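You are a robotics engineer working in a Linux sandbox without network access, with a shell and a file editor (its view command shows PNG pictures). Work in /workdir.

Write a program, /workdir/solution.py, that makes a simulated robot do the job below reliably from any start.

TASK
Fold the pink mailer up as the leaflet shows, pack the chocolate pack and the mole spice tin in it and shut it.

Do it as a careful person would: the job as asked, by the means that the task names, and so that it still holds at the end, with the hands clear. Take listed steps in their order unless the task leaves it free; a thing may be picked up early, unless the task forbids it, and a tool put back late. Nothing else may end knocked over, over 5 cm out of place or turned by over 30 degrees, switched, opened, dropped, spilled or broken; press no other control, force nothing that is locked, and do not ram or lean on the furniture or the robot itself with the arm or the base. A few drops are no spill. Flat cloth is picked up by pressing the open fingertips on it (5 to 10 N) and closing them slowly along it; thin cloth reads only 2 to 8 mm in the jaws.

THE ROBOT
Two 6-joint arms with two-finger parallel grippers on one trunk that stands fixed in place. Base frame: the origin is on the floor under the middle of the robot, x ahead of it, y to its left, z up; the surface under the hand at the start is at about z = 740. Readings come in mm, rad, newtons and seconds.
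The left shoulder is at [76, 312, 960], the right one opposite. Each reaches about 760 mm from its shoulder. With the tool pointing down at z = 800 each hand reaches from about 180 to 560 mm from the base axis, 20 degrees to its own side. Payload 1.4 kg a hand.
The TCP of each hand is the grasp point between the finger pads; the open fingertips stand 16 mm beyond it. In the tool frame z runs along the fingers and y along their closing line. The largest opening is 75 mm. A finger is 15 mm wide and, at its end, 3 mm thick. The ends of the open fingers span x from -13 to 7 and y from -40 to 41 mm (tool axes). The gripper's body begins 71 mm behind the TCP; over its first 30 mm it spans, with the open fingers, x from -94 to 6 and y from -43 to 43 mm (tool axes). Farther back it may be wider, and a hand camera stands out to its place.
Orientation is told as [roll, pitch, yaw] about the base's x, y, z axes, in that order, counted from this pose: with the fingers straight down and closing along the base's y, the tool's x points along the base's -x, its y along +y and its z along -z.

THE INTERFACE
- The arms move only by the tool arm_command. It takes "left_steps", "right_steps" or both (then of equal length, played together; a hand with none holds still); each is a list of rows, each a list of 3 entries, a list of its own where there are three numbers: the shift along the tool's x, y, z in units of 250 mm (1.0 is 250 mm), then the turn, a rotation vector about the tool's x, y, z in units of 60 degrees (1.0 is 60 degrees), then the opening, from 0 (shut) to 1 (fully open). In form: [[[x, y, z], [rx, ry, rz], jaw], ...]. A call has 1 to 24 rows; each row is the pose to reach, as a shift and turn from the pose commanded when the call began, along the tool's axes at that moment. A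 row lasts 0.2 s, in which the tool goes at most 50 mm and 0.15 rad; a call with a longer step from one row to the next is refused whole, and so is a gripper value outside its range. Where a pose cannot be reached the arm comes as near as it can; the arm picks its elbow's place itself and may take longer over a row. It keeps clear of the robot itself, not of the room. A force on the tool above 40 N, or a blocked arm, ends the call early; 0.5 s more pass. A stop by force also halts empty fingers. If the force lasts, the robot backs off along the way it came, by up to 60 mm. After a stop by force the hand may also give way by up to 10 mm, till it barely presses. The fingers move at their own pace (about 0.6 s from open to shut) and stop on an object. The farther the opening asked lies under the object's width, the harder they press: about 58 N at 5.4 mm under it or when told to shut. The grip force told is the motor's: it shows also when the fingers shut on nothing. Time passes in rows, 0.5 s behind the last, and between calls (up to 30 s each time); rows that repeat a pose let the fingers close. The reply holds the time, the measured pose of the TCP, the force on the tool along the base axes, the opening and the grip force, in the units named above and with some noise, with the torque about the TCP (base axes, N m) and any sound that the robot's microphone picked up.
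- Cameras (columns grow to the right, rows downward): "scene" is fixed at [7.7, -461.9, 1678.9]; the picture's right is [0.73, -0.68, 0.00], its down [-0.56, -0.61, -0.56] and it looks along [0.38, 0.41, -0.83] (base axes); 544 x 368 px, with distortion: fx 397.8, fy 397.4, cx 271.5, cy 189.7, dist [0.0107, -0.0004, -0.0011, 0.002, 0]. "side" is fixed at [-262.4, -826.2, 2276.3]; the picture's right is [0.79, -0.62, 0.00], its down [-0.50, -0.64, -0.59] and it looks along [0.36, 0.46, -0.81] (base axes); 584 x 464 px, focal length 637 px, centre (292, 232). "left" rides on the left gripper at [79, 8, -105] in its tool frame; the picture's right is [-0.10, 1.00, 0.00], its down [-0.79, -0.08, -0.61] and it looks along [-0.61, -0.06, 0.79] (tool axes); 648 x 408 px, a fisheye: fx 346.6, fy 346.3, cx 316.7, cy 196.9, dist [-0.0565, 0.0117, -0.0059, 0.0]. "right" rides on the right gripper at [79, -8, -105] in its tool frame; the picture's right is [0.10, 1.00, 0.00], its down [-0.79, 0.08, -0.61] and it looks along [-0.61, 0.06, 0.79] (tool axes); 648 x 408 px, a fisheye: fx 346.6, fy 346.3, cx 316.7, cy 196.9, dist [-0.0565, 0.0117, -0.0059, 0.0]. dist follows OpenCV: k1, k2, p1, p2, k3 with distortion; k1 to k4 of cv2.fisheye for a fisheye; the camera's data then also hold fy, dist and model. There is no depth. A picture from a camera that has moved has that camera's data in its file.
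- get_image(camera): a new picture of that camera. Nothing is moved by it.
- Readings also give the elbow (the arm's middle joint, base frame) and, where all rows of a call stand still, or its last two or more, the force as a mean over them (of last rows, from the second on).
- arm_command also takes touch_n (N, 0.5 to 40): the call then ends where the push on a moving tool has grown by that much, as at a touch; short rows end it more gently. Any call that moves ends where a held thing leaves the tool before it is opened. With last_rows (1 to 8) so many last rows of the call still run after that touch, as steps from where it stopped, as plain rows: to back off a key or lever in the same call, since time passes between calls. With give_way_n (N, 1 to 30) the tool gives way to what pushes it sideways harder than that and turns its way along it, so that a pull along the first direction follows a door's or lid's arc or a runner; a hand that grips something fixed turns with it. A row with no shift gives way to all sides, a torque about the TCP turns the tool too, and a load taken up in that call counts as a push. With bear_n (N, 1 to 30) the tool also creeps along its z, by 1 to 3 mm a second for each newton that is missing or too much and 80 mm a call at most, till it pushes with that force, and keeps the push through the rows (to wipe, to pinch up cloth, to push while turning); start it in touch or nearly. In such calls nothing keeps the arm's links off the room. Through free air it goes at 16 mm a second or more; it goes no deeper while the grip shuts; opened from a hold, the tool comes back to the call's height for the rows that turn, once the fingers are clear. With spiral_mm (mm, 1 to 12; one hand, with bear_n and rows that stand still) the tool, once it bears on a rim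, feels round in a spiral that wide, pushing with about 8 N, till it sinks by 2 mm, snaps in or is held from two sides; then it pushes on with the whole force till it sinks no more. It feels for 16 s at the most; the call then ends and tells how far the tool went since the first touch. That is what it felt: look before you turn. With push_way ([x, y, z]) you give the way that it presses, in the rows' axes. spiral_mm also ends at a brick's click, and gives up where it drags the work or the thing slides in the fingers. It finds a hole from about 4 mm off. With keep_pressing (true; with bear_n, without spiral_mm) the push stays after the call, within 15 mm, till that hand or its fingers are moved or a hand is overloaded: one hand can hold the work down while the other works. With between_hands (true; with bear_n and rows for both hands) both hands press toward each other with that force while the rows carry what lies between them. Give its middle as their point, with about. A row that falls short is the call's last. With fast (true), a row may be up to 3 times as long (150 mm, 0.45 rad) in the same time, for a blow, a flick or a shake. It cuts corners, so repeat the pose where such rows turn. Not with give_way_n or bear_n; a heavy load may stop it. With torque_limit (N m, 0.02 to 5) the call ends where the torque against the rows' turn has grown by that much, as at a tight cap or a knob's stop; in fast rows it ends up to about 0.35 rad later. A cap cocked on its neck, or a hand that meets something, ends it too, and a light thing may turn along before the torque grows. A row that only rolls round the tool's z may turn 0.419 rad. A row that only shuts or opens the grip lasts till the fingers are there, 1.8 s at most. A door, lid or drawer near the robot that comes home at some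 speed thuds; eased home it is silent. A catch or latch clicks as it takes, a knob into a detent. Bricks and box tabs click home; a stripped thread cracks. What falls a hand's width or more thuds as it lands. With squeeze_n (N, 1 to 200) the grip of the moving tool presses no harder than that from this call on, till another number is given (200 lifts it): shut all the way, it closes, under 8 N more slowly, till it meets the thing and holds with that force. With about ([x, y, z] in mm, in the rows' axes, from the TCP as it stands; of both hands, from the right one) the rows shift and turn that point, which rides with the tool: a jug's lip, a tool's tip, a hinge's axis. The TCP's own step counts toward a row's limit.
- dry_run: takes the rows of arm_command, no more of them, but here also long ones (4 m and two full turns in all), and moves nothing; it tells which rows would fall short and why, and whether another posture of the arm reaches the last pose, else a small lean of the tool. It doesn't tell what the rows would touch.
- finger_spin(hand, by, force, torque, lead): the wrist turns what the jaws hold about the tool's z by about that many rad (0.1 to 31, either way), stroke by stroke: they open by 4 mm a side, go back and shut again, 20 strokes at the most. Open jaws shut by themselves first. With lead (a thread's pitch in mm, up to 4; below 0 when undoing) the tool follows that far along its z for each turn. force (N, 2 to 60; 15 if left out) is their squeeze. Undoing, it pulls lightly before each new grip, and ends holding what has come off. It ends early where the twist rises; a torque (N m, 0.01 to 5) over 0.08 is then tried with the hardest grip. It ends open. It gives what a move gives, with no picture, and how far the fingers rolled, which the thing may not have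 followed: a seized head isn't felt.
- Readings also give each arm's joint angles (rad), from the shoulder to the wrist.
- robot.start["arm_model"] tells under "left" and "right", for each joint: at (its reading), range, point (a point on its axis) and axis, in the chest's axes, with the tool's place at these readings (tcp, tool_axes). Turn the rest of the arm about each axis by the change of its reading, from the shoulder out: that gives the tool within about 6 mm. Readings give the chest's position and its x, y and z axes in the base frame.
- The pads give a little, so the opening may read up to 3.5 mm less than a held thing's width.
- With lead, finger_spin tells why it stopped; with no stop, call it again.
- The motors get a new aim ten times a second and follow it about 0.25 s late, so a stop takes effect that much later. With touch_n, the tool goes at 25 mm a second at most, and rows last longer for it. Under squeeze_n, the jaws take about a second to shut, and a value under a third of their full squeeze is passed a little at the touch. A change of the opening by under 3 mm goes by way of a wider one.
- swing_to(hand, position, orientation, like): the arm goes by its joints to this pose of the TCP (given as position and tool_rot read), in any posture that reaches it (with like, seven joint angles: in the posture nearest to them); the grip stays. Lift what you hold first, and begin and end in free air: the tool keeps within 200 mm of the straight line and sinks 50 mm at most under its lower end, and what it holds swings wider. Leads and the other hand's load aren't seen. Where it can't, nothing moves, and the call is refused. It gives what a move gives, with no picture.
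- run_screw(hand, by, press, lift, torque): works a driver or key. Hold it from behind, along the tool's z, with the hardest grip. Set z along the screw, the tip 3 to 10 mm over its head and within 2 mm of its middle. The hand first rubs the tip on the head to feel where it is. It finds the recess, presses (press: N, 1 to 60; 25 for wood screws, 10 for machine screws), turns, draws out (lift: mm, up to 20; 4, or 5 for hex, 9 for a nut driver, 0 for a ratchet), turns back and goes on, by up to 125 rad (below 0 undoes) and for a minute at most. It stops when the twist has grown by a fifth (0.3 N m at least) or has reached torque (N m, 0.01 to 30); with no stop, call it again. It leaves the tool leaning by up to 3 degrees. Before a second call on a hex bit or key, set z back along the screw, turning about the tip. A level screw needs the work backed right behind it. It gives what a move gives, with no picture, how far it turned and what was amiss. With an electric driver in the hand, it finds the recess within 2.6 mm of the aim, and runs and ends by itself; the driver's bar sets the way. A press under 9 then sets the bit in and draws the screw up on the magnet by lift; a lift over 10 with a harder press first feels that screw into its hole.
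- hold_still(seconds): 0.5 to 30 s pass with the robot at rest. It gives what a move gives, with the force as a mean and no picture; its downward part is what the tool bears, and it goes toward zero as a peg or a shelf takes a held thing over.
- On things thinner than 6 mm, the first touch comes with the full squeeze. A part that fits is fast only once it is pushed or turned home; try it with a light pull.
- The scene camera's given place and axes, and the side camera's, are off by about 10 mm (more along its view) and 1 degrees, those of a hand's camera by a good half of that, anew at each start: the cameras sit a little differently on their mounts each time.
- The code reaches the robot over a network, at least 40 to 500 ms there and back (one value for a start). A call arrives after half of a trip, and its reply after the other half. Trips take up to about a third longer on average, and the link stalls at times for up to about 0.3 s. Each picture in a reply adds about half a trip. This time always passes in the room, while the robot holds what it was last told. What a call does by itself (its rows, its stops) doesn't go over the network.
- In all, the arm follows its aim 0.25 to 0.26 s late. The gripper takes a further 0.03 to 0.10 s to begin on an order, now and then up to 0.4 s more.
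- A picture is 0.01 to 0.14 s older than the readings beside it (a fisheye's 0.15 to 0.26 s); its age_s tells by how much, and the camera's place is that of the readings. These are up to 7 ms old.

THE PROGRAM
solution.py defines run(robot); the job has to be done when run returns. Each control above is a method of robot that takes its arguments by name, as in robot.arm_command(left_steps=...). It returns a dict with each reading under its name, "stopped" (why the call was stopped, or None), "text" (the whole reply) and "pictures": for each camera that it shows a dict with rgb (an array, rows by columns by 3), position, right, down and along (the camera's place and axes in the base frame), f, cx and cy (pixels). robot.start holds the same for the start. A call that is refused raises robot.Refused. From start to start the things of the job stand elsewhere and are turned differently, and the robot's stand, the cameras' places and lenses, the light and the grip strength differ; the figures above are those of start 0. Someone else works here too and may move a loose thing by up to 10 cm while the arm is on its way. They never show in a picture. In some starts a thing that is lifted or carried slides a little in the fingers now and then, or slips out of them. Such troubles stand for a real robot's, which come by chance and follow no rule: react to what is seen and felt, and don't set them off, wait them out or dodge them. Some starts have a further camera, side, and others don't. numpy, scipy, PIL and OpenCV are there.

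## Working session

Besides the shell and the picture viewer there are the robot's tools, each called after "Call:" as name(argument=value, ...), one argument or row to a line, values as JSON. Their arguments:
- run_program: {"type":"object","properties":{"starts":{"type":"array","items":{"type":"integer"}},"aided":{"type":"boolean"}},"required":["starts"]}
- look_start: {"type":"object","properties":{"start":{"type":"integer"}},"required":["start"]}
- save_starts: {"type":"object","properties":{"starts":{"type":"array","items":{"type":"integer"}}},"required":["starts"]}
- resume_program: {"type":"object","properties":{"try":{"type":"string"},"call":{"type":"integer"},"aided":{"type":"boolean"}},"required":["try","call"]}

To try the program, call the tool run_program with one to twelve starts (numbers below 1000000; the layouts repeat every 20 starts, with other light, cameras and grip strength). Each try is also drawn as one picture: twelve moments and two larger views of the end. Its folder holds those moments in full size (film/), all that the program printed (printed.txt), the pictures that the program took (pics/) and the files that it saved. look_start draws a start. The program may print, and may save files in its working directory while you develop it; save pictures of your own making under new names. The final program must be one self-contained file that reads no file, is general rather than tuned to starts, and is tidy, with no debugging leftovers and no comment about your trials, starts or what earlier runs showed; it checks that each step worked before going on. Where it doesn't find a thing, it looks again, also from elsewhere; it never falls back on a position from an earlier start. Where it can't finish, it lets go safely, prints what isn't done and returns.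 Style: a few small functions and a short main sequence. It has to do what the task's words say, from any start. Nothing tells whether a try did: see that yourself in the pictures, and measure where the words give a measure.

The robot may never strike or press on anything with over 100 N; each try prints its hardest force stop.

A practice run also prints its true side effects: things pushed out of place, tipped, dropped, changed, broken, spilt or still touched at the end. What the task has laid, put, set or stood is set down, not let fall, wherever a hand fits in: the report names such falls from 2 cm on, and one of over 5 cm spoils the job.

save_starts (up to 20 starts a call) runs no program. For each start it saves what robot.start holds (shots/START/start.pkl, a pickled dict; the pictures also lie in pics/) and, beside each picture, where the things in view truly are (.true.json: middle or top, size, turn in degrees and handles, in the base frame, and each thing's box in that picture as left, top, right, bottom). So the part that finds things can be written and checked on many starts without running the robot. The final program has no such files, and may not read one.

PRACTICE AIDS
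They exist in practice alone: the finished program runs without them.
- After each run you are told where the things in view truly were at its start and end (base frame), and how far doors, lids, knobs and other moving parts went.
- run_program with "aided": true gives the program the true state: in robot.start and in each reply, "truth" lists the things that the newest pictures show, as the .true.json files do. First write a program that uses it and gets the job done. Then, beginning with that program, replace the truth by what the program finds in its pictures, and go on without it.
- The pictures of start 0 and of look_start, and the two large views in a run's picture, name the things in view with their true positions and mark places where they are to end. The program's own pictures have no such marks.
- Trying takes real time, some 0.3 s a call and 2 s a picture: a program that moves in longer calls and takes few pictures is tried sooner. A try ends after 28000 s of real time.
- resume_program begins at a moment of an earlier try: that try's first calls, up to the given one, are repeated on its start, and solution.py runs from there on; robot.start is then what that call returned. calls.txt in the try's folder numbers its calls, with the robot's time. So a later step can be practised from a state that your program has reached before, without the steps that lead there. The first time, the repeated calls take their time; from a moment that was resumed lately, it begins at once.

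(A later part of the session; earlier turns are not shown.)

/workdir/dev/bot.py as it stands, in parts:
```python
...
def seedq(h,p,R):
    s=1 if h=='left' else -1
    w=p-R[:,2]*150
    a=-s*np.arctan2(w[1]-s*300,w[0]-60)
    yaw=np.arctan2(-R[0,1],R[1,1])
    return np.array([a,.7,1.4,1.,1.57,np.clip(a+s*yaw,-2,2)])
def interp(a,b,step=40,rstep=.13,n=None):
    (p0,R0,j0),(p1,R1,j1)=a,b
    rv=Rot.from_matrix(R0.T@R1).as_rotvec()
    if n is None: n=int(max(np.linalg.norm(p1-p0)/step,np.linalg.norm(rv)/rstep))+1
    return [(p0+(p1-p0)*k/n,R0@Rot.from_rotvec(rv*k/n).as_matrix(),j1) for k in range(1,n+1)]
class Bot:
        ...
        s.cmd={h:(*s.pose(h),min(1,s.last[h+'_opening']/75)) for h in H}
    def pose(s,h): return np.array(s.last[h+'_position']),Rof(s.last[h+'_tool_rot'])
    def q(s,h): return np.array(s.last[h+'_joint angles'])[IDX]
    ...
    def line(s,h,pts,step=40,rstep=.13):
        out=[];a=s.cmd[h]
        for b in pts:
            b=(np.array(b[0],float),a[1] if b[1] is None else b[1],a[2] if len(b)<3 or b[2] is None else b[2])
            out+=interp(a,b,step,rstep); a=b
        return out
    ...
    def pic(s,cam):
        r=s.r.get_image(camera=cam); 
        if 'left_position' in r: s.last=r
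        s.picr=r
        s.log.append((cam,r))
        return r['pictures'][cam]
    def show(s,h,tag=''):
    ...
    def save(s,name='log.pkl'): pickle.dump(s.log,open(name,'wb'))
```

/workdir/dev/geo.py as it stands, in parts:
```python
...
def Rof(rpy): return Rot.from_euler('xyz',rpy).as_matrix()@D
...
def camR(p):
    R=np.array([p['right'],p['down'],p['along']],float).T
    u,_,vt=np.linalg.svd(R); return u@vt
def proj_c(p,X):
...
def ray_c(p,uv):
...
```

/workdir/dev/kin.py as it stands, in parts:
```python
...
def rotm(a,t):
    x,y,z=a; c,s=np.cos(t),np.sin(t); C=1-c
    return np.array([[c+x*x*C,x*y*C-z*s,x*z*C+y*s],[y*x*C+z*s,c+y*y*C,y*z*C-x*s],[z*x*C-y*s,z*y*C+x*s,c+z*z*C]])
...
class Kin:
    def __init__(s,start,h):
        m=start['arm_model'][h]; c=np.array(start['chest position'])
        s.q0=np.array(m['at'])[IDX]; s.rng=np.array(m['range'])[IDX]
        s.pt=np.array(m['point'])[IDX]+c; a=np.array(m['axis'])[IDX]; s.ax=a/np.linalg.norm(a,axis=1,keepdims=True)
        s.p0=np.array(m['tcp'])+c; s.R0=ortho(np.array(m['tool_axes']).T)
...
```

View /workdir/pics/a.png

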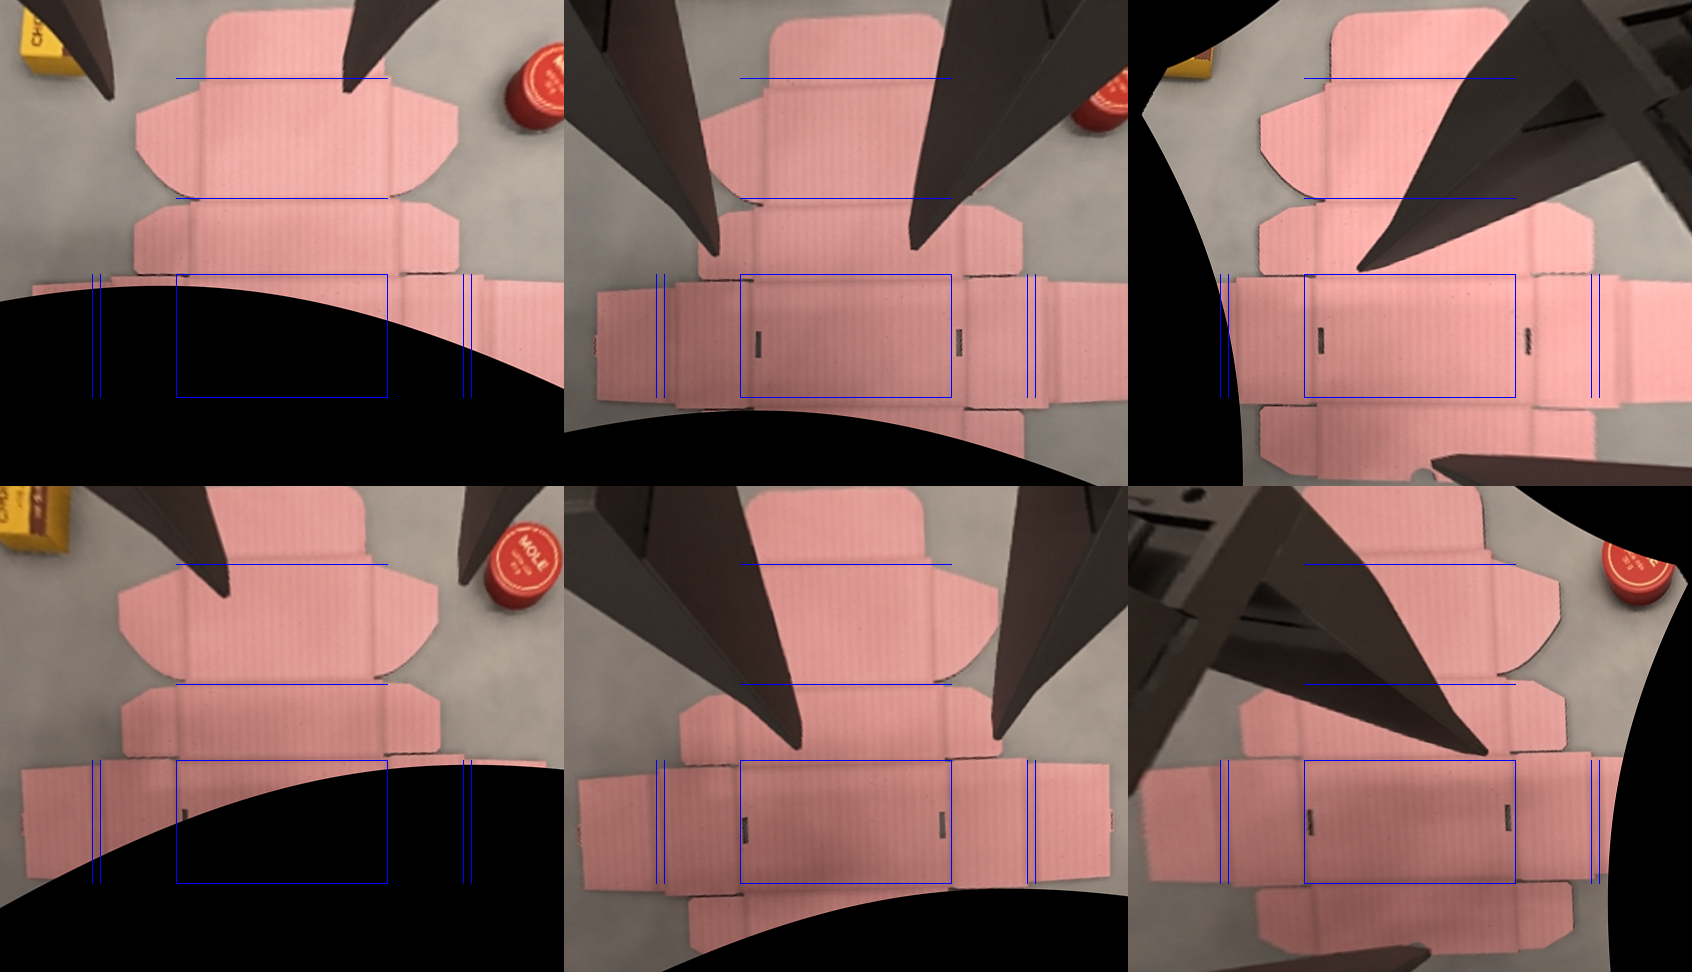

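```bash
cd /workdir/dev; cat > vis.py <<'EOF'
from kin import *
from scipy.ndimage import map_coordinates
from scipy.optimize import least_squares
# straight outline pieces, left half (v>0); pink lies to the right-hand side when walking from a to b with u up, v left
SEG=[((-113.5,14),(-113.5,84)),((-111,88),(-109,110)),((-108,113),(-98,128)),((-94,130),(-60,130)),
 ((-51.5,134),(-51.5,149)),((-48,161),(-45,217)),((-43,219.5),(-14,219.5)),((14,219.5),(43,219.5)),((45,217),(48,161)),((51.5,149),(51.5,134)),
 ((60,130),(94,130)),((98,128),(108,113)),((128,104),(154,128)),((160,130),(185,130)),((189,127),(204,84)),((218,73),(248,73)),((270,52),(270,0))]
def outline_pts(seg=SEG,step=6):
    P=[];T=[];I=[]
    for k,(a,b) in enumerate(seg):
        a=np.array(a,float);b=np.array(b,float); L=np.linalg.norm(b-a); n=max(2,int(L/step)+1)
        for s in (1,-1):
            for t in np.linspace(0,1,n):
                P.append((a+(b-a)*t)*[1,s]); d=(b-a)/L; T.append(np.array([-d[1],d[0]])*[1,s]); I.append(k)
    return np.array(P),np.array(T),np.array(I)   # point, outward normal
def pinkness(rgb):
    f=rgb.astype(np.float32); return f[...,0]-f[...,1]
def edge_search(img,uv,n,rad,mask=None):
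    s=np.arange(-rad-3,rad+3.01,.5); X=uv[:,None]+n[:,None]*s[None,:,None]
    v=map_coordinates(img,[X[...,1],X[...,0]],order=1,cval=np.nan)
    g=v[:,:-4]-v[:,4:]; sc=s[2:-2]; g=g[:,2:-2]; sc=sc[2:-2]
    bad=np.isnan(g).any(1); g=np.nan_to_num(g)
    if mask is not None: bad|=(map_coordinates(mask,[X[...,1],X[...,0]],order=0,cval=1)>0).any(1)
    k=np.clip(g.argmax(1),1,len(sc)-2); i=np.arange(len(k))
    a,b,c=g[i,k-1],g[i,k],g[i,k+1]
    off=sc[k]+.5*np.clip(.5*(a-c)/np.minimum(a-2*b+c,-1e-6),-1,1)
    return off,np.where(bad,0,b)
def darkmask(rgb):
    m=(cv2.GaussianBlur(rgb.max(2),(0,0),1)<85).astype(np.uint8)
    return cv2.dilate(cv2.morphologyEx(m,cv2.MORPH_OPEN,np.ones((7,7))),np.ones((5,5)))
def fitcam(p,R,c,P,N,rads=(25,12,6,3,3),z=0):
    # R,c: camera axes / position in blank frame
    img=cv2.GaussianBlur(pinkness(p['rgb']),(0,0),.7); mask=darkmask(p['rgb'])
    X=np.c_[P,np.full(len(P),z)]; XN=np.c_[P+N,X[:,2]]; XT=np.c_[P+N[:,::-1]*[1,-1],X[:,2]]
    for rad in rads:
        uv=proj_c(p,(X-c)@R); t=proj_c(p,(XT-c)@R)-uv; n=t[:,::-1]*[1,-1]; n/=np.linalg.norm(n,axis=1,keepdims=True)
        n*=np.sign(((proj_c(p,(XN-c)@R)-uv)*n).sum(1))[:,None]
        off,st=edge_search(img,uv,n,rad,mask); ok=st>18
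        tgt=uv+n*off[:,None]
        def res(x):
            R2=Rot.from_rotvec(x[:3]/200).as_matrix()@R
            return np.r_[((proj_c(p,(X[ok]-c-x[3:])@R2)-tgt[ok])*n[ok]).sum(1),x*.01]
        r=least_squares(res,np.zeros(6),loss='cauchy',f_scale=max(.5,rad/6))
        R=Rot.from_rotvec(r.x[:3]/200).as_matrix()@R; c=c+r.x[3:]
    # residual in mm on the plane
    d=ray_c(p,tgt)@R.T; Q=c+d*((z-c[2])/d[:,2])[:,None]
    return R,c,ok,((Q[:,:2]-P)*N).sum(1),np.median(np.abs(r.fun[:-6]))
EOF
cat > t.py <<'EOF'
from vis import *
import pickle
L=pickle.load(open('/workdir/runs/005_start0/log.pkl','rb'))
a=np.radians(-1.8); Rb=rotm([0,0,1],a); cb=np.array([318.3,10,743])
P,N,I=outline_pts(); out=[]
pics=[r['pictures'][h] for h,r in L]
st=[(Rb.T@camR(p),Rb.T@(p['position']-cb)) for p in pics]
for it in range(5):
    E=np.full((len(pics),len(P)),np.nan)
    for i,p in enumerate(pics):
        R,c,ok,e,med=fitcam(p,*st[i],P,N,rads=(30,20,12,6,4) if it==0 else (6,4)); st[i]=(R,c); 
        if ok.sum()>60: E[i,ok]=e[ok]
        if it==4: print(i,ok.sum(),round(med,2),Rb@c+cb-p['position'],np.degrees(Rot.from_matrix(Rb@R@camR(p).T).as_rotvec()))
    e=np.nan_to_num(np.nanmedian(E,0)); e2=e.copy()
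    for k in range(len(SEG)):
        j=np.where(I==k)[0]; n=len(j)//2; m=(e[j[:n]]+e[j[n:]])/2; e2[j[:n]]=m; e2[j[n:]]=m
    P=P+N*e2[:,None]
sc=3.4
u=np.arange(280,-125,-1/sc); v=np.arange(235,-60,-1/sc)
U,V=np.meshgrid(u,v,indexing='ij'); acc=0;W=1e-9
for p,(R,c) in list(zip(pics,st)):
  for s in (1,-1):
    X=np.stack([U,V*s,0*U],-1); m=proj_c(p,(X-c)@R).astype(np.float32)
    im=cv2.remap(p['rgb'],m[...,0],m[...,1],cv2.INTER_CUBIC)
    w=cv2.remap(1-darkmask(p['rgb']).astype(np.float32),m[...,0],m[...,1],cv2.INTER_NEAREST)*(c[2]/np.linalg.norm(X-c,axis=-1)**2*100)**6
    acc=acc+im*w[...,None];W=W+w
im=(acc/W[...,None]).astype(np.uint8)
def px(u,v): return (int((235-v)*sc),int((280-u)*sc))
for uu in range(-120,280,20): cv2.putText(im,str(uu),px(uu,234),0,.45,(0,0,0)); cv2.line(im,px(uu,235),px(uu,228),(0,0,0))
for vv in range(-40,235,20): cv2.putText(im,str(vv),px(275,vv),0,.45,(0,0,0)); cv2.line(im,px(280,vv),px(272,vv),(0,0,0))
for uu in (-51.5,51.5,114.7,214.3): cv2.line(im,px(uu,20),px(uu,0),(0,0,255))
for vv in (88.2,151.3,158.1): cv2.line(im,px(20,vv),px(30,vv),(0,0,255))
Image.fromarray(im).save('/workdir/pics/a.png')
pickle.dump((st,P,N,I),open('fit005.pkl','wb'))
EOF
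python3 t.py 2>&1 | grep -v Warn
```

```text
0 112 0.11 [ 2.37 -3.3  -3.76] [ 2.24 -0.14  0.18]
1 118 0.09 [ 3.87 -2.91 -5.48] [ 2.34 -0.73 -0.17]
2 134 0.08 [ 1.81 -4.59  1.12] [ 2.4  -0.42 -0.12]
3 103 0.1 [ 2.6  -3.38 -4.18] [ 2.27 -0.32  0.02]
4 107 0.09 [ 1.6  -5.42 -0.62] [ 2.61  0.18 -0.02]
5 71 0.08 [ 2.1  -1.4  -1.02] [ 2.85 -0.53  0.18]
6 72 0.08 [ 5.21 -1.17 -7.32] [ 2.5  -0.4  -0.02]
7 130 0.11 [ 5.01 -7.17  1.1 ] [1.9  1.44 0.29]
8 135 0.09 [ 6.71  1.34 -4.88] [ 2.22 -1.03  0.31]
9 112 0.08 [ 5.36 -5.03 -2.43] [ 2.25 -0.06 -0.5 ]
10 81 0.06 [ 5.11 -1.92 -4.74] [ 2.47 -0.61 -0.03]
11 89 0.07 [ 5.12 -2.16 -5.03] [ 2.49 -0.63 -0.02]
12 107 0.12 [ 5.38 -2.17 -4.9 ] [ 2.51 -0.58  0.03]
13 122 0.1 [ 5.04 -1.91 -4.67] [ 2.45 -0.7   0.04]
14 110 0.08 [ 7.46 -4.02 -2.3 ] [ 0.87  1.97 -0.75]
15 121 0.09 [11.07 -3.69 -3.92] [ 0.59  1.65 -1.51]
16 130 0.16 [ 2.72  0.55 -5.79] [ 0.18  2.41 -1.41]
17 93 0.06 [ 8.72 -5.03 -2.53] [ 0.74  1.98 -0.91]
18 107 0.08 [ 7.69 -2.51 -2.18] [ 0.71  2.24 -0.93]
19 57 0.07 [ 7.41 -3.01 -4.64] [-0.61  2.61 -0.75]
20 93 0.05 [ 8.37 -6.7  -2.43] [ 0.61  1.49 -0.87]
21 128 0.05 [ 7.63 -0.63  0.18] [ 2.22  1.38 -0.93]
22 124 0.12 [10.67 -8.8  -2.96] [-0.59  2.04  0.  ]
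23 131 0.05 [10.37 -3.12 -2.87] [ 1.17  1.38 -2.19]
24 92 0.05 [11.18 -5.67 -2.61] [ 0.36  1.97 -1.02]
25 93 0.06 [11.27 -5.44 -2.53] [ 0.29  1.93 -1.11]
26 113 0.07 [11.38 -5.49 -2.52] [ 0.3   1.92 -1.12]
27 123 0.07 [11.32 -5.41 -2.53] [ 0.29  1.94 -1.1 ]
```

View /workdir/pics/a.png

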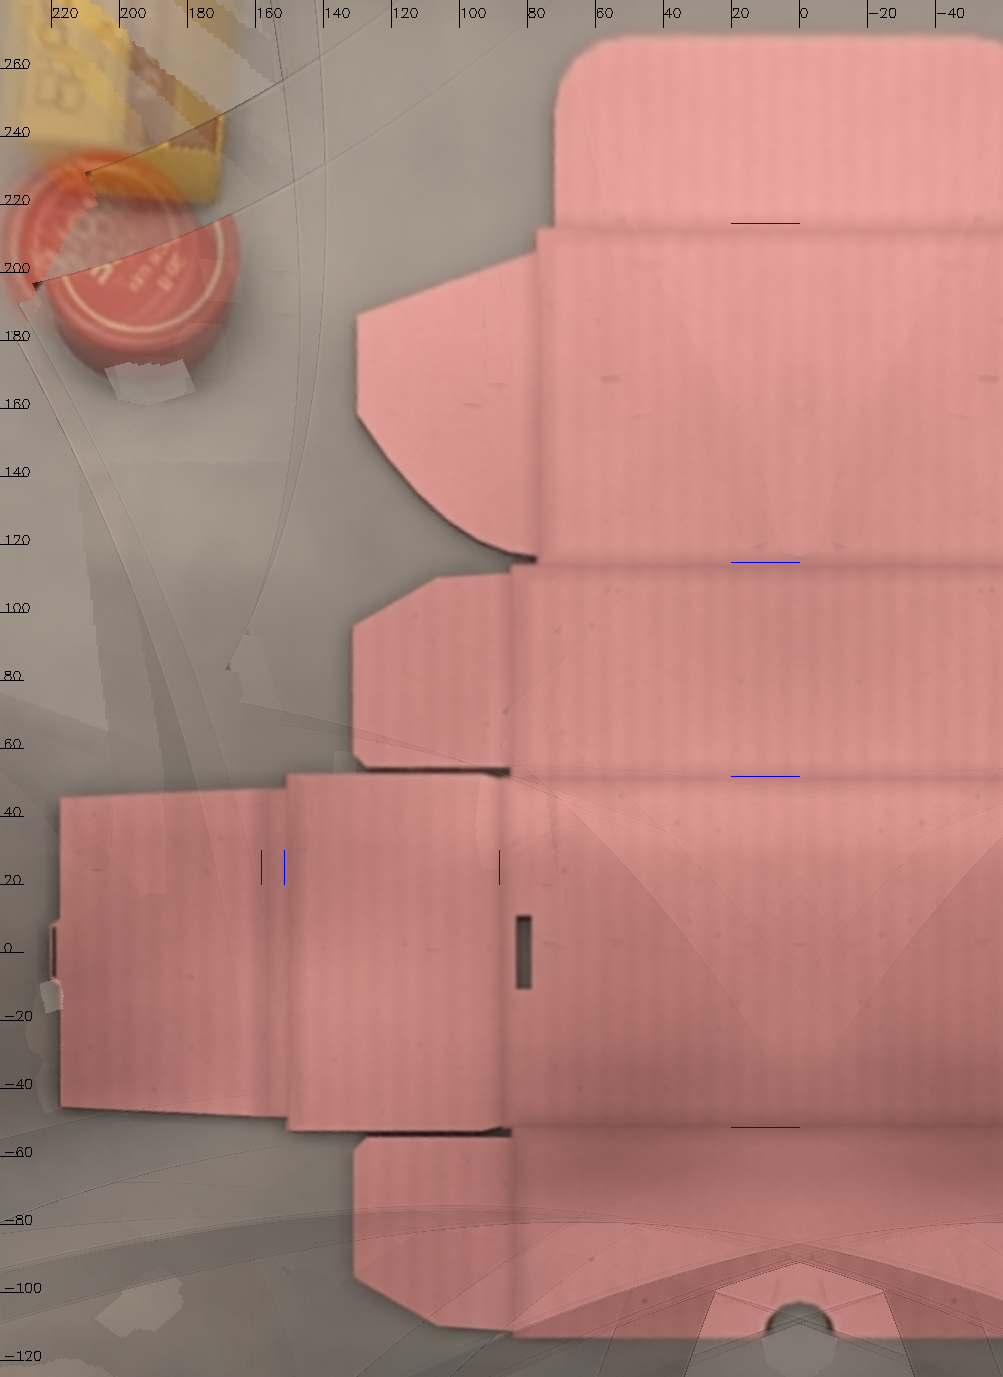

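```bash
cd /workdir/dev; cat > t.py <<'EOF'
from vis import *
import pickle
st,P,N,I=pickle.load(open('fit005.pkl','rb'))
P=P*1.005+[.2,0]
for k in range(len(SEG)):
    j=np.where(I==k)[0]; j=j[:len(j)//2]
    t=np.linspace(0,1,len(j)); c=np.polyfit(t,P[j],1); print(k,c[1],c[0]+c[1],np.abs(np.outer(t,c[0])+c[1]-P[j]).max().round(2))
S=pickle.load(open('/workdir/runs/005_start0/start.pkl','rb'))
L=pickle.load(open('/workdir/runs/005_start0/log.pkl','rb'))
a=np.radians(-1.8); Rb=rotm([0,0,1],a); cb=np.array([318.3,10,743])
for h,idx in (('left',range(0,11)),('right',range(14,25))):
    K=Kin(S,h); p=S['pictures'][h]; pt,Rt=np.array(S[h+'_position']),Rof(S[h+'_tool_rot'])
    Rc=Rt.T@camR(p); pc=Rt.T@(p['position']-pt); print(h,pc,Rc.T.round(4))
    data=[]
    from bot import seedq
    for i in idx:
        p=L[i][1]['pictures'][h]; R=camR(p)@Rc.T; t=p['position']-R@pc; q,ok=K.ik(t,R,seedq(h,t,R)); assert ok
        data.append((q,Rb@st[i][0],Rb@(st[i][1]*1.005+[.2,0,0])+cb))
    def grav(q):
        p,R,Pp,A,F=K.fk(q,True)
        ms=[(1.5,(Pp[1]+Pp[2])/2,1),(1.,(Pp[2]+Pp[3])/2,2),(.45,Pp[4],3),(.4,Pp[5],4),(.7,p-R[:,2]*110-R[:,0]*44,5)]
        return np.array([sum(m*9.81e-3*np.cross(c-Pp[j],[0,0,-1])@A[j] for m,c,l in ms if l>=j) for j in range(6)])
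    for name,w in (('off+cam',[1,0,1,0]),('off+cam+grav',[1,0,1,1]),('off+cam+base',[1,1,1,0]),('base+cam',[0,1,1,0]),('all',[1,1,1,1])):
        def res(x):
            o=[]
            for q,R,c in data:
                p,Rt=K.fk(q+np.radians(w[0]*x[:6]+w[3]*x[18:24]*grav(q)))
                B=Rot.from_rotvec(np.radians(x[6:9])*w[1]).as_matrix(); p=B@(p-cb)+cb+x[9:12]*w[1]; Rt=B@Rt
                c2=p+Rt@(pc+x[15:18]); R2=Rt@Rot.from_rotvec(np.radians(x[12:15])).as_matrix()@Rc
                o+=[c2-c,np.degrees(Rot.from_matrix(R2@R.T).as_rotvec())*2.5]
            return np.r_[np.concatenate(o),x*np.repeat([.15,.15,.15,.05,.5,.08,.4,.4],3)]
        r=least_squares(res,np.zeros(24)); e=r.fun[:-24].reshape(-1,6)
        print(' ',name,'rms',np.sqrt((e**2).mean(0)),'off',r.x[:6],'base',r.x[6:12],'\n      cam',r.x[12:18],'g',r.x[18:])
ims=[L[i][1]['pictures']['left']['rgb'] for i in (10,13)]
ims=[cv2.resize((255*(i[120:]/255.)**.55).astype(np.uint8),None,fx=2.4,fy=2.4,interpolation=cv2.INTER_CUBIC) for i in ims]
Image.fromarray(np.vstack(ims)).save('/workdir/pics/a.png')
EOF
python3 t.py 2>&1 | grep -v Warn
```

```text
0 [-113.88   14.07] [-113.51   84.42] 0.38
1 [-111.75   88.48] [-108.76  110.5 ] 0.72
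2 [-106.9  112.6] [-97.84 128.34] 0.02
3 [-94.27 131.76] [-60.1  131.88] 0.02
4 [-52.61 134.67] [-52.65 149.74] 0.01
5 [-48.25 161.82] [-45.39 218.1 ] 0.17
6 [-43.01 218.41] [-13.87 218.5 ] 0.04
7 [ 14.27 218.54] [ 43.41 218.63] 0.02
8 [ 45.95 218.11] [ 48.76 161.82] 0.31
9 [ 53.03 149.74] [ 53.19 134.67] 0.04
10 [ 60.5 132.1] [ 94.67 132.13] 0.06
11 [ 98.68 128.64] [107.74 112.9 ] 0.02
12 [128.16 105.25] [154.96 128.65] 0.51
13 [161.   130.85] [186.12 130.96] 0.03
14 [189.88 127.54] [205.19  84.41] 0.12
15 [219.29  72.53] [249.44  72.4 ] 0.11
16 [271.21  52.26] [271.36  -0.  ] 0.2
left [  78.76    8.46 -104.39] [[-0.1   1.   -0.  ]
 [-0.79 -0.08 -0.61]
 [-0.61 -0.06  0.79]]
  off+cam rms [1.33 2.   1.15 0.54 0.58 0.34] off [ 0.3   1.1  -1.4   1.76  2.21  0.41] base [-0.  0.  0.  0.  0. -0.] 
      cam [ 0.22 -0.22  0.05 -3.2  -1.76  1.5 ] g [0. 0. 0. 0. 0. 0.]
  off+cam+grav rms [1.2  1.76 1.08 0.52 0.33 0.44] off [ 0.31  1.87 -2.08  1.46  2.37  0.46] base [-0. -0. -0.  0.  0. -0.] 
      cam [ 0.21  0.04  0.04 -2.79 -1.63  1.3 ] g [-0.   -0.08  0.14  0.79 -1.21  0.01]
  off+cam+base rms [0.61 0.61 0.58 0.41 0.43 0.21] off [-0.17  0.47  0.04  1.34  1.48  0.72] base [ 0.16 -0.77 -0.87  5.65 -4.44  0.99] 
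      cam [ 0.01 -0.22 -0.03 -1.49 -0.75  1.98] g [0. 0. 0. 0. 0. 0.]
  base+cam rms [1.09 1.3  1.34 0.85 1.35 0.58] off [0. 0. 0. 0. 0. 0.] base [ 1.58 -0.49 -0.68  4.83  4.16  0.21] 
      cam [-0.64  0.22 -0.84 -0.44 -1.51  4.43] g [0. 0. 0. 0. 0. 0.]
  all rms [0.41 0.38 0.43 0.22 0.3  0.19] off [-0.21 -0.08 -0.08  1.56  1.54  0.65] base [ 0.06 -0.88 -0.82  6.46 -5.39  0.93] 
      cam [ 0.14 -0.24 -0.02 -1.34 -0.82  2.6 ] g [0.   0.05 0.01 0.81 0.74 0.  ]
right [  79.16   -7.79 -106.07] [[ 0.1   1.   -0.  ]
 [-0.79  0.08 -0.61]
 [-0.61  0.06  0.79]]
  off+cam rms [1.27 1.85 1.27 0.59 0.7  0.49] off [-1.3   1.05 -0.66  1.53 -1.06 -0.35] base [ 0. -0. -0. -0.  0.  0.] 
      cam [-0.86 -0.19 -0.02 -5.94  0.21  1.41] g [0. 0. 0. 0. 0. 0.]
  off+cam+grav rms [1.03 1.58 1.07 0.58 0.43 0.55] off [-1.27  2.04 -2.78  0.93 -0.91 -0.25] base [ 0.  0.  0. -0. -0. -0.] 
      cam [-0.81  0.13 -0.   -5.96  0.06  0.48] g [ 0.   -0.11  0.52  0.54 -1.36 -0.01]
  off+cam+base rms [0.77 0.39 0.49 0.25 0.35 0.2 ] off [-1.71  0.68  0.28  1.3  -2.26  0.16] base [-0.43 -1.13  0.99  5.36  1.15 -0.49] 
      cam [-0.54 -0.09  0.07 -4.78 -0.63  1.55] g [0. 0. 0. 0. 0. 0.]
  base+cam rms [1.7  1.61 1.7  1.94 1.07 0.89] off [0. 0. 0. 0. 0. 0.] base [-0.61  0.83 -0.58  3.91 -7.7  -1.31] 
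      cam [-1.46  0.71  0.43 -3.42  0.    2.28] g [0. 0. 0. 0. 0. 0.]
  all rms [0.62 0.25 0.32 0.15 0.18 0.18] off [-1.76 -0.15  0.53  1.63 -2.24  0.12] base [-0.4  -1.21  0.99  6.01  1.8  -1.81] 
      cam [-0.63 -0.11  0.06 -4.63 -0.54  1.98] g [ 0.    0.06 -0.08  0.7   0.48 -0.  ]
```

View /workdir/pics/a.png

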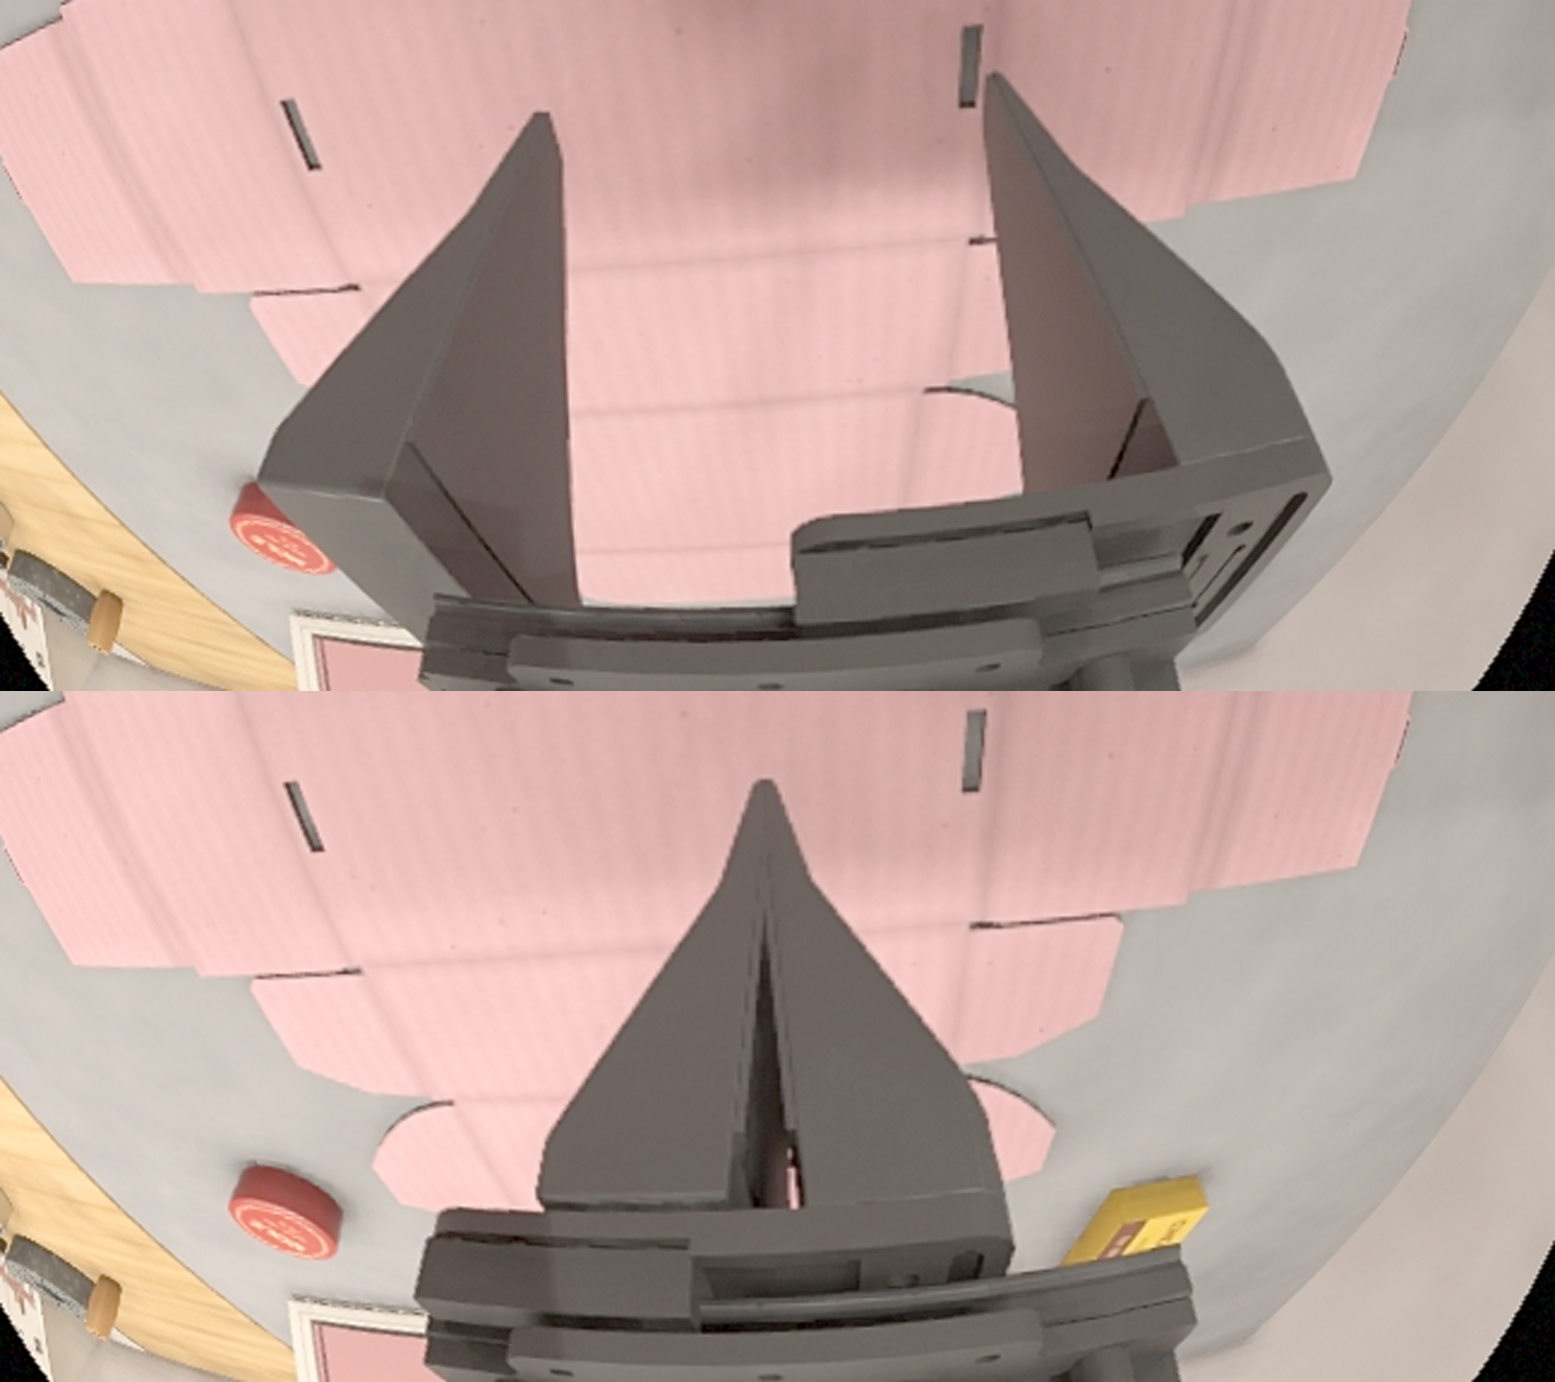

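```bash
cd /workdir/dev; cat > t.py <<'EOF'
from vis import *
import pickle
S=pickle.load(open('/workdir/runs/005_start0/start.pkl','rb'))
h='left'; p=S['pictures'][h]; pt,Rt=np.array(S[h+'_position']),Rof(S[h+'_tool_rot'])
Rc=Rt.T@camR(p); pc=Rt.T@(p['position']-pt)
Rc=Rot.from_rotvec(np.radians([.14,-.24,0])).as_matrix()@Rc; pc=pc+[-1.34,-.82,2.6]
def tri(a,b,s):
    ra=Rc@ray_c(p,np.array([(a[0]+.5)/2.4-.5,(a[1]+.5)/2.4-.5+120])); rb=Rc@ray_c(p,np.array([(b[0]+.5)/2.4-.5,(b[1]+.5-691)/2.4-.5+120]))
    t,res,_,_=np.linalg.lstsq(np.c_[ra,-rb],np.array([0,s*37.6,0]),rcond=None)
    return pc+rb*t[1],np.sqrt(res)
for n,a,b,s in [('tip',(993,74),(769,780),1),('knee',(1078,168),(812,883),1),('out',(1275,345),(982,1105),1),('base',(1312,436),(1003,1187),1),('base2',(1331,481),(1014,1248),1),('notch',(1146,400),(793,1130),1),('slide',(795,535),(432,1215),1),
  ('tip',(541,113),(761,780),-1),('knee',(469,212),(720,884),-1),('out',(275,437),(548,1138),-1),('base',(258,480),(538,1195),-1),('basein',(384,498),(730,1200),-1),('notch',(410,442),(737,1133),-1)]:
    print(n,*tri(a,b,s))
L=pickle.load(open('/workdir/runs/003_start0/log.pkl','rb')) if 0 else None
ims=[np.array(Image.open(f'/workdir/runs/003_start0/pics/{n}_right.png').convert('RGB'))[120:370,190:400] for n in ('032','035','037')]
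ims=[cv2.resize((255*(i/255.)**.55).astype(np.uint8),None,fx=2.6,fy=2.6,interpolation=cv2.INTER_CUBIC) for i in ims]
Image.fromarray(np.hstack(ims)).save('/workdir/pics/a.png')
EOF
python3 t.py 2>&1 | grep -v Warn
```

```text
tip [ 6.41  1.78 15.12] [0.13]
knee [  7.6    7.51 -14.3 ] [0.43]
out [  5.61  23.87 -51.52] [2.61]
base [  5.25  24.43 -61.77] [0.14]
base2 [  4.98  24.46 -68.72] [0.51]
notch [  7.98   3.93 -54.21] [0.12]
slide [  6.98 -33.78 -64.19] [0.61]
tip [ 7.25  0.54 13.94] [0.51]
knee [  7.1   -5.1  -12.35] [0.01]
out [  7.46 -22.01 -54.02] [0.48]
base [  7.17 -22.07 -61.09] [0.01]
basein [  8.1   -2.23 -62.24] [0.16]
notch [  6.93  -1.87 -53.48] [0.03]
```

View /workdir/pics/a.png

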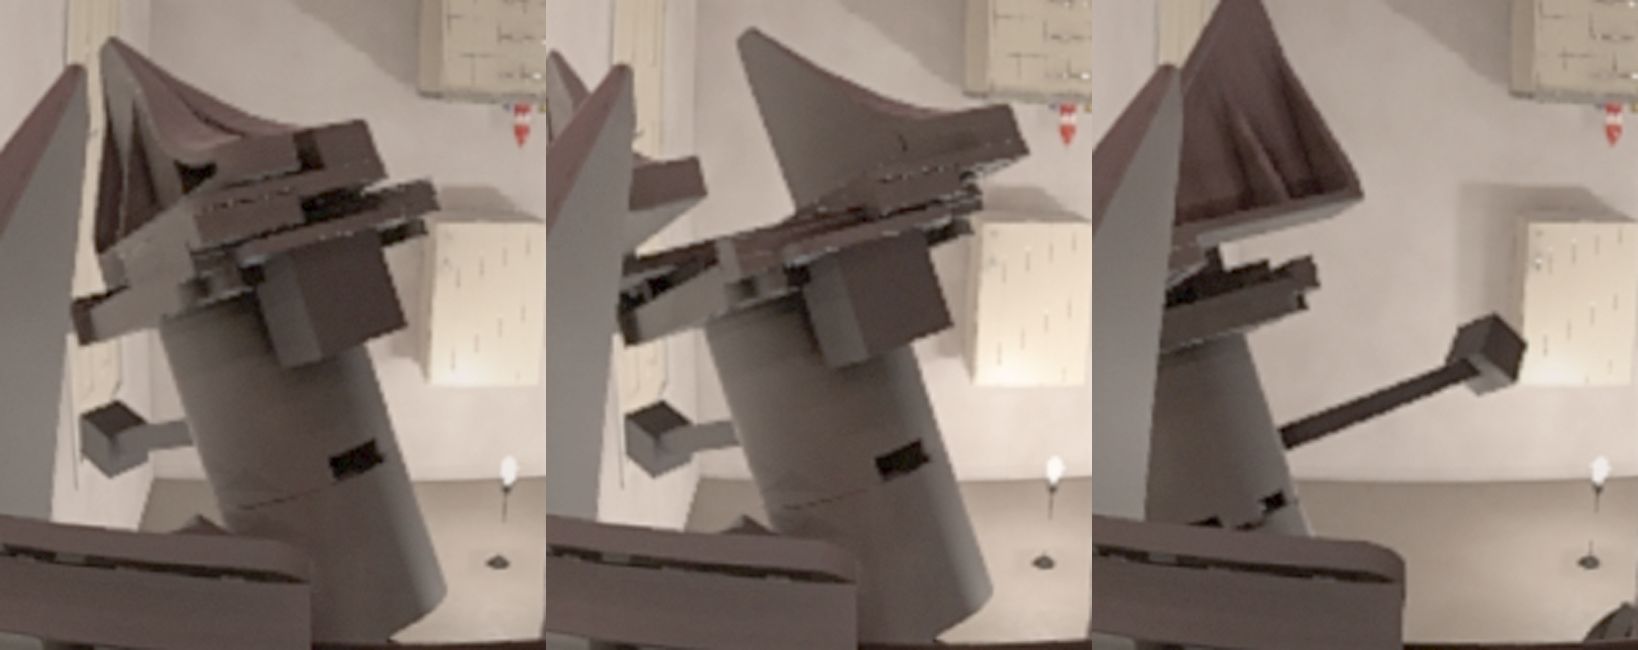

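```bash
cd /workdir/dev
cat > t.py <<'EOF'
from vis import *
import pickle
S=pickle.load(open('/workdir/runs/005_start0/start.pkl','rb'))
L=pickle.load(open('/workdir/runs/005_start0/log.pkl','rb'))
# silhouette model of a finger's front-outer edge: (thickness, z) at x=7
def finger_pts(prof,op):
    P=[];N=[]
    for s in (1,-1):
        for z,t,sl in prof:
            P.append([7,s*(op/2+t),z]); N.append([0,s*np.cos(sl),np.sin(sl)])
        for k in range(4): P.append([7,s*(op/2+.8),15]); N.append([0,0,1])
    return np.array(P),np.array(N)
zs=np.r_[np.arange(12,-11,-2.),np.arange(-18,-49,-3.)]
th=np.interp(-zs,[-15,13,53],[1.5,6.3,23]); sl=np.where(zs>-13,.17,.39)
mount={}
for h in ('left','right'):
    p=S['pictures'][h]; pt,Rt=np.array(S[h+'_position']),Rof(S[h+'_tool_rot'])
    mount[h]=(Rt.T@camR(p),Rt.T@(p['position']-pt))
nom=dict(mount)
ops={'left':[75.3,49.8,24.7,.1],'right':[75,49.5,24.7,0.1]}
for it in range(8):
  E=[]
  for h,idx in (('left',[10,11,12,13]),('right',[24,25,26,27])):
    R,c=mount[h]; obs=[]
    for i,op in zip(idx,ops[h]):
        p=L[i][1]['pictures'][h]; img=-cv2.GaussianBlur(p['rgb'][...,0].astype(np.float32),(0,0),.6)
        P,N=finger_pts(list(zip(zs,th,sl)),op); T=np.cross(N,[1,0,0])
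        uv=proj_c(p,(P-c)@R); t=proj_c(p,(P+T-c)@R)-uv; n=t[:,::-1]*[1,-1]; n/=np.linalg.norm(n,axis=1,keepdims=True)
        n*=np.sign(((proj_c(p,(P+N-c)@R)-uv)*n).sum(1))[:,None]
        off,st=edge_search(img,uv,n,[20,10,5][min(it,2)]); obs.append((P,N,uv+n*off[:,None],n,st>25))
    def res(x):
        R2=Rot.from_rotvec(x[:3]/200).as_matrix()@R
        return np.r_[np.concatenate([(((proj_c(p,(P-c-x[3:])@R2)-tg)*n).sum(1))[ok] for P,N,tg,n,ok in obs]),x*.02]
    r=least_squares(res,np.zeros(6),loss='cauchy',f_scale=.5 if it>1 else 3)
    R=Rot.from_rotvec(r.x[:3]/200).as_matrix()@R; c=c+r.x[3:]; mount[h]=(R,c)
    for P,N,tg,n,ok in obs:
        d=ray_c(p,tg)@R.T; Q=c+d*((7-c[0])/d[:,0])[:,None]; e=((Q-P)*N).sum(1); e[~ok]=np.nan; E.append(e.reshape(2,-1))
    if it in(3,7): print(h,c-nom[h][1],np.degrees(Rot.from_matrix(R@nom[h][0].T).as_rotvec()),np.median(np.abs(r.fun)))
  E=np.array(E); e=np.nanmedian(E,(0,1))
  if it>1: th=th+e[:len(zs)]/np.cos(sl)
print(np.c_[zs,th].T); print(np.nanmedian(E,0)); print(np.nanmedian(E[...,-1],1))
EOF
python3 t.py 2>&1 | grep -v Warn
```

```text
left [-4.74 -2.22  3.13] [-0.06  1.04  0.04] 0.47393907830479687
right [-8.8   0.76  5.62] [-0.61  1.01  0.47] 0.47351616775998484
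left [-4.63 -2.15  3.42] [-0.03  0.92  0.06] 0.3703134703656602
right [-8.83  0.72  6.1 ] [-0.65  0.91  0.46] 0.30011649405243124
[[ 12.    10.     8.     6.     4.     2.     0.    -2.    -4.    -6.    -8.   -10.   -18.   -21.   -24.   -27.   -30.   -33.   -36.   -39.   -42.   -45.
  -48.  ]
 [  2.26   2.62   2.92   3.26   3.59   3.91   4.21   4.58   4.92   5.28   5.59   5.93   8.68   9.88  11.11  12.3   13.57  14.75  16.    17.2   18.39  19.58
   20.76]]
[[-0.01  0.01 -0.07  0.03 -0.02 -0.    0.05  0.    0.01  0.03  0.02  0.02  0.03  0.01 -0.01 -0.02 -0.01  0.05  0.01 -0.   -0.03  0.04  0.06 -0.03 -0.03 -0.03
  -0.03]
 [-0.01 -0.05 -0.01 -0.02 -0.   -0.   -0.   -0.   -0.   -0.   -0.03 -0.02 -0.    0.    0.    0.04 -0.   -0.02  0.01  0.01  0.02  0.01 -0.03 -0.02 -0.02 -0.02
  -0.02]]
[-0.1   0.07 -0.19  0.24 -0.05 -0.01 -0.05  0.15]
```

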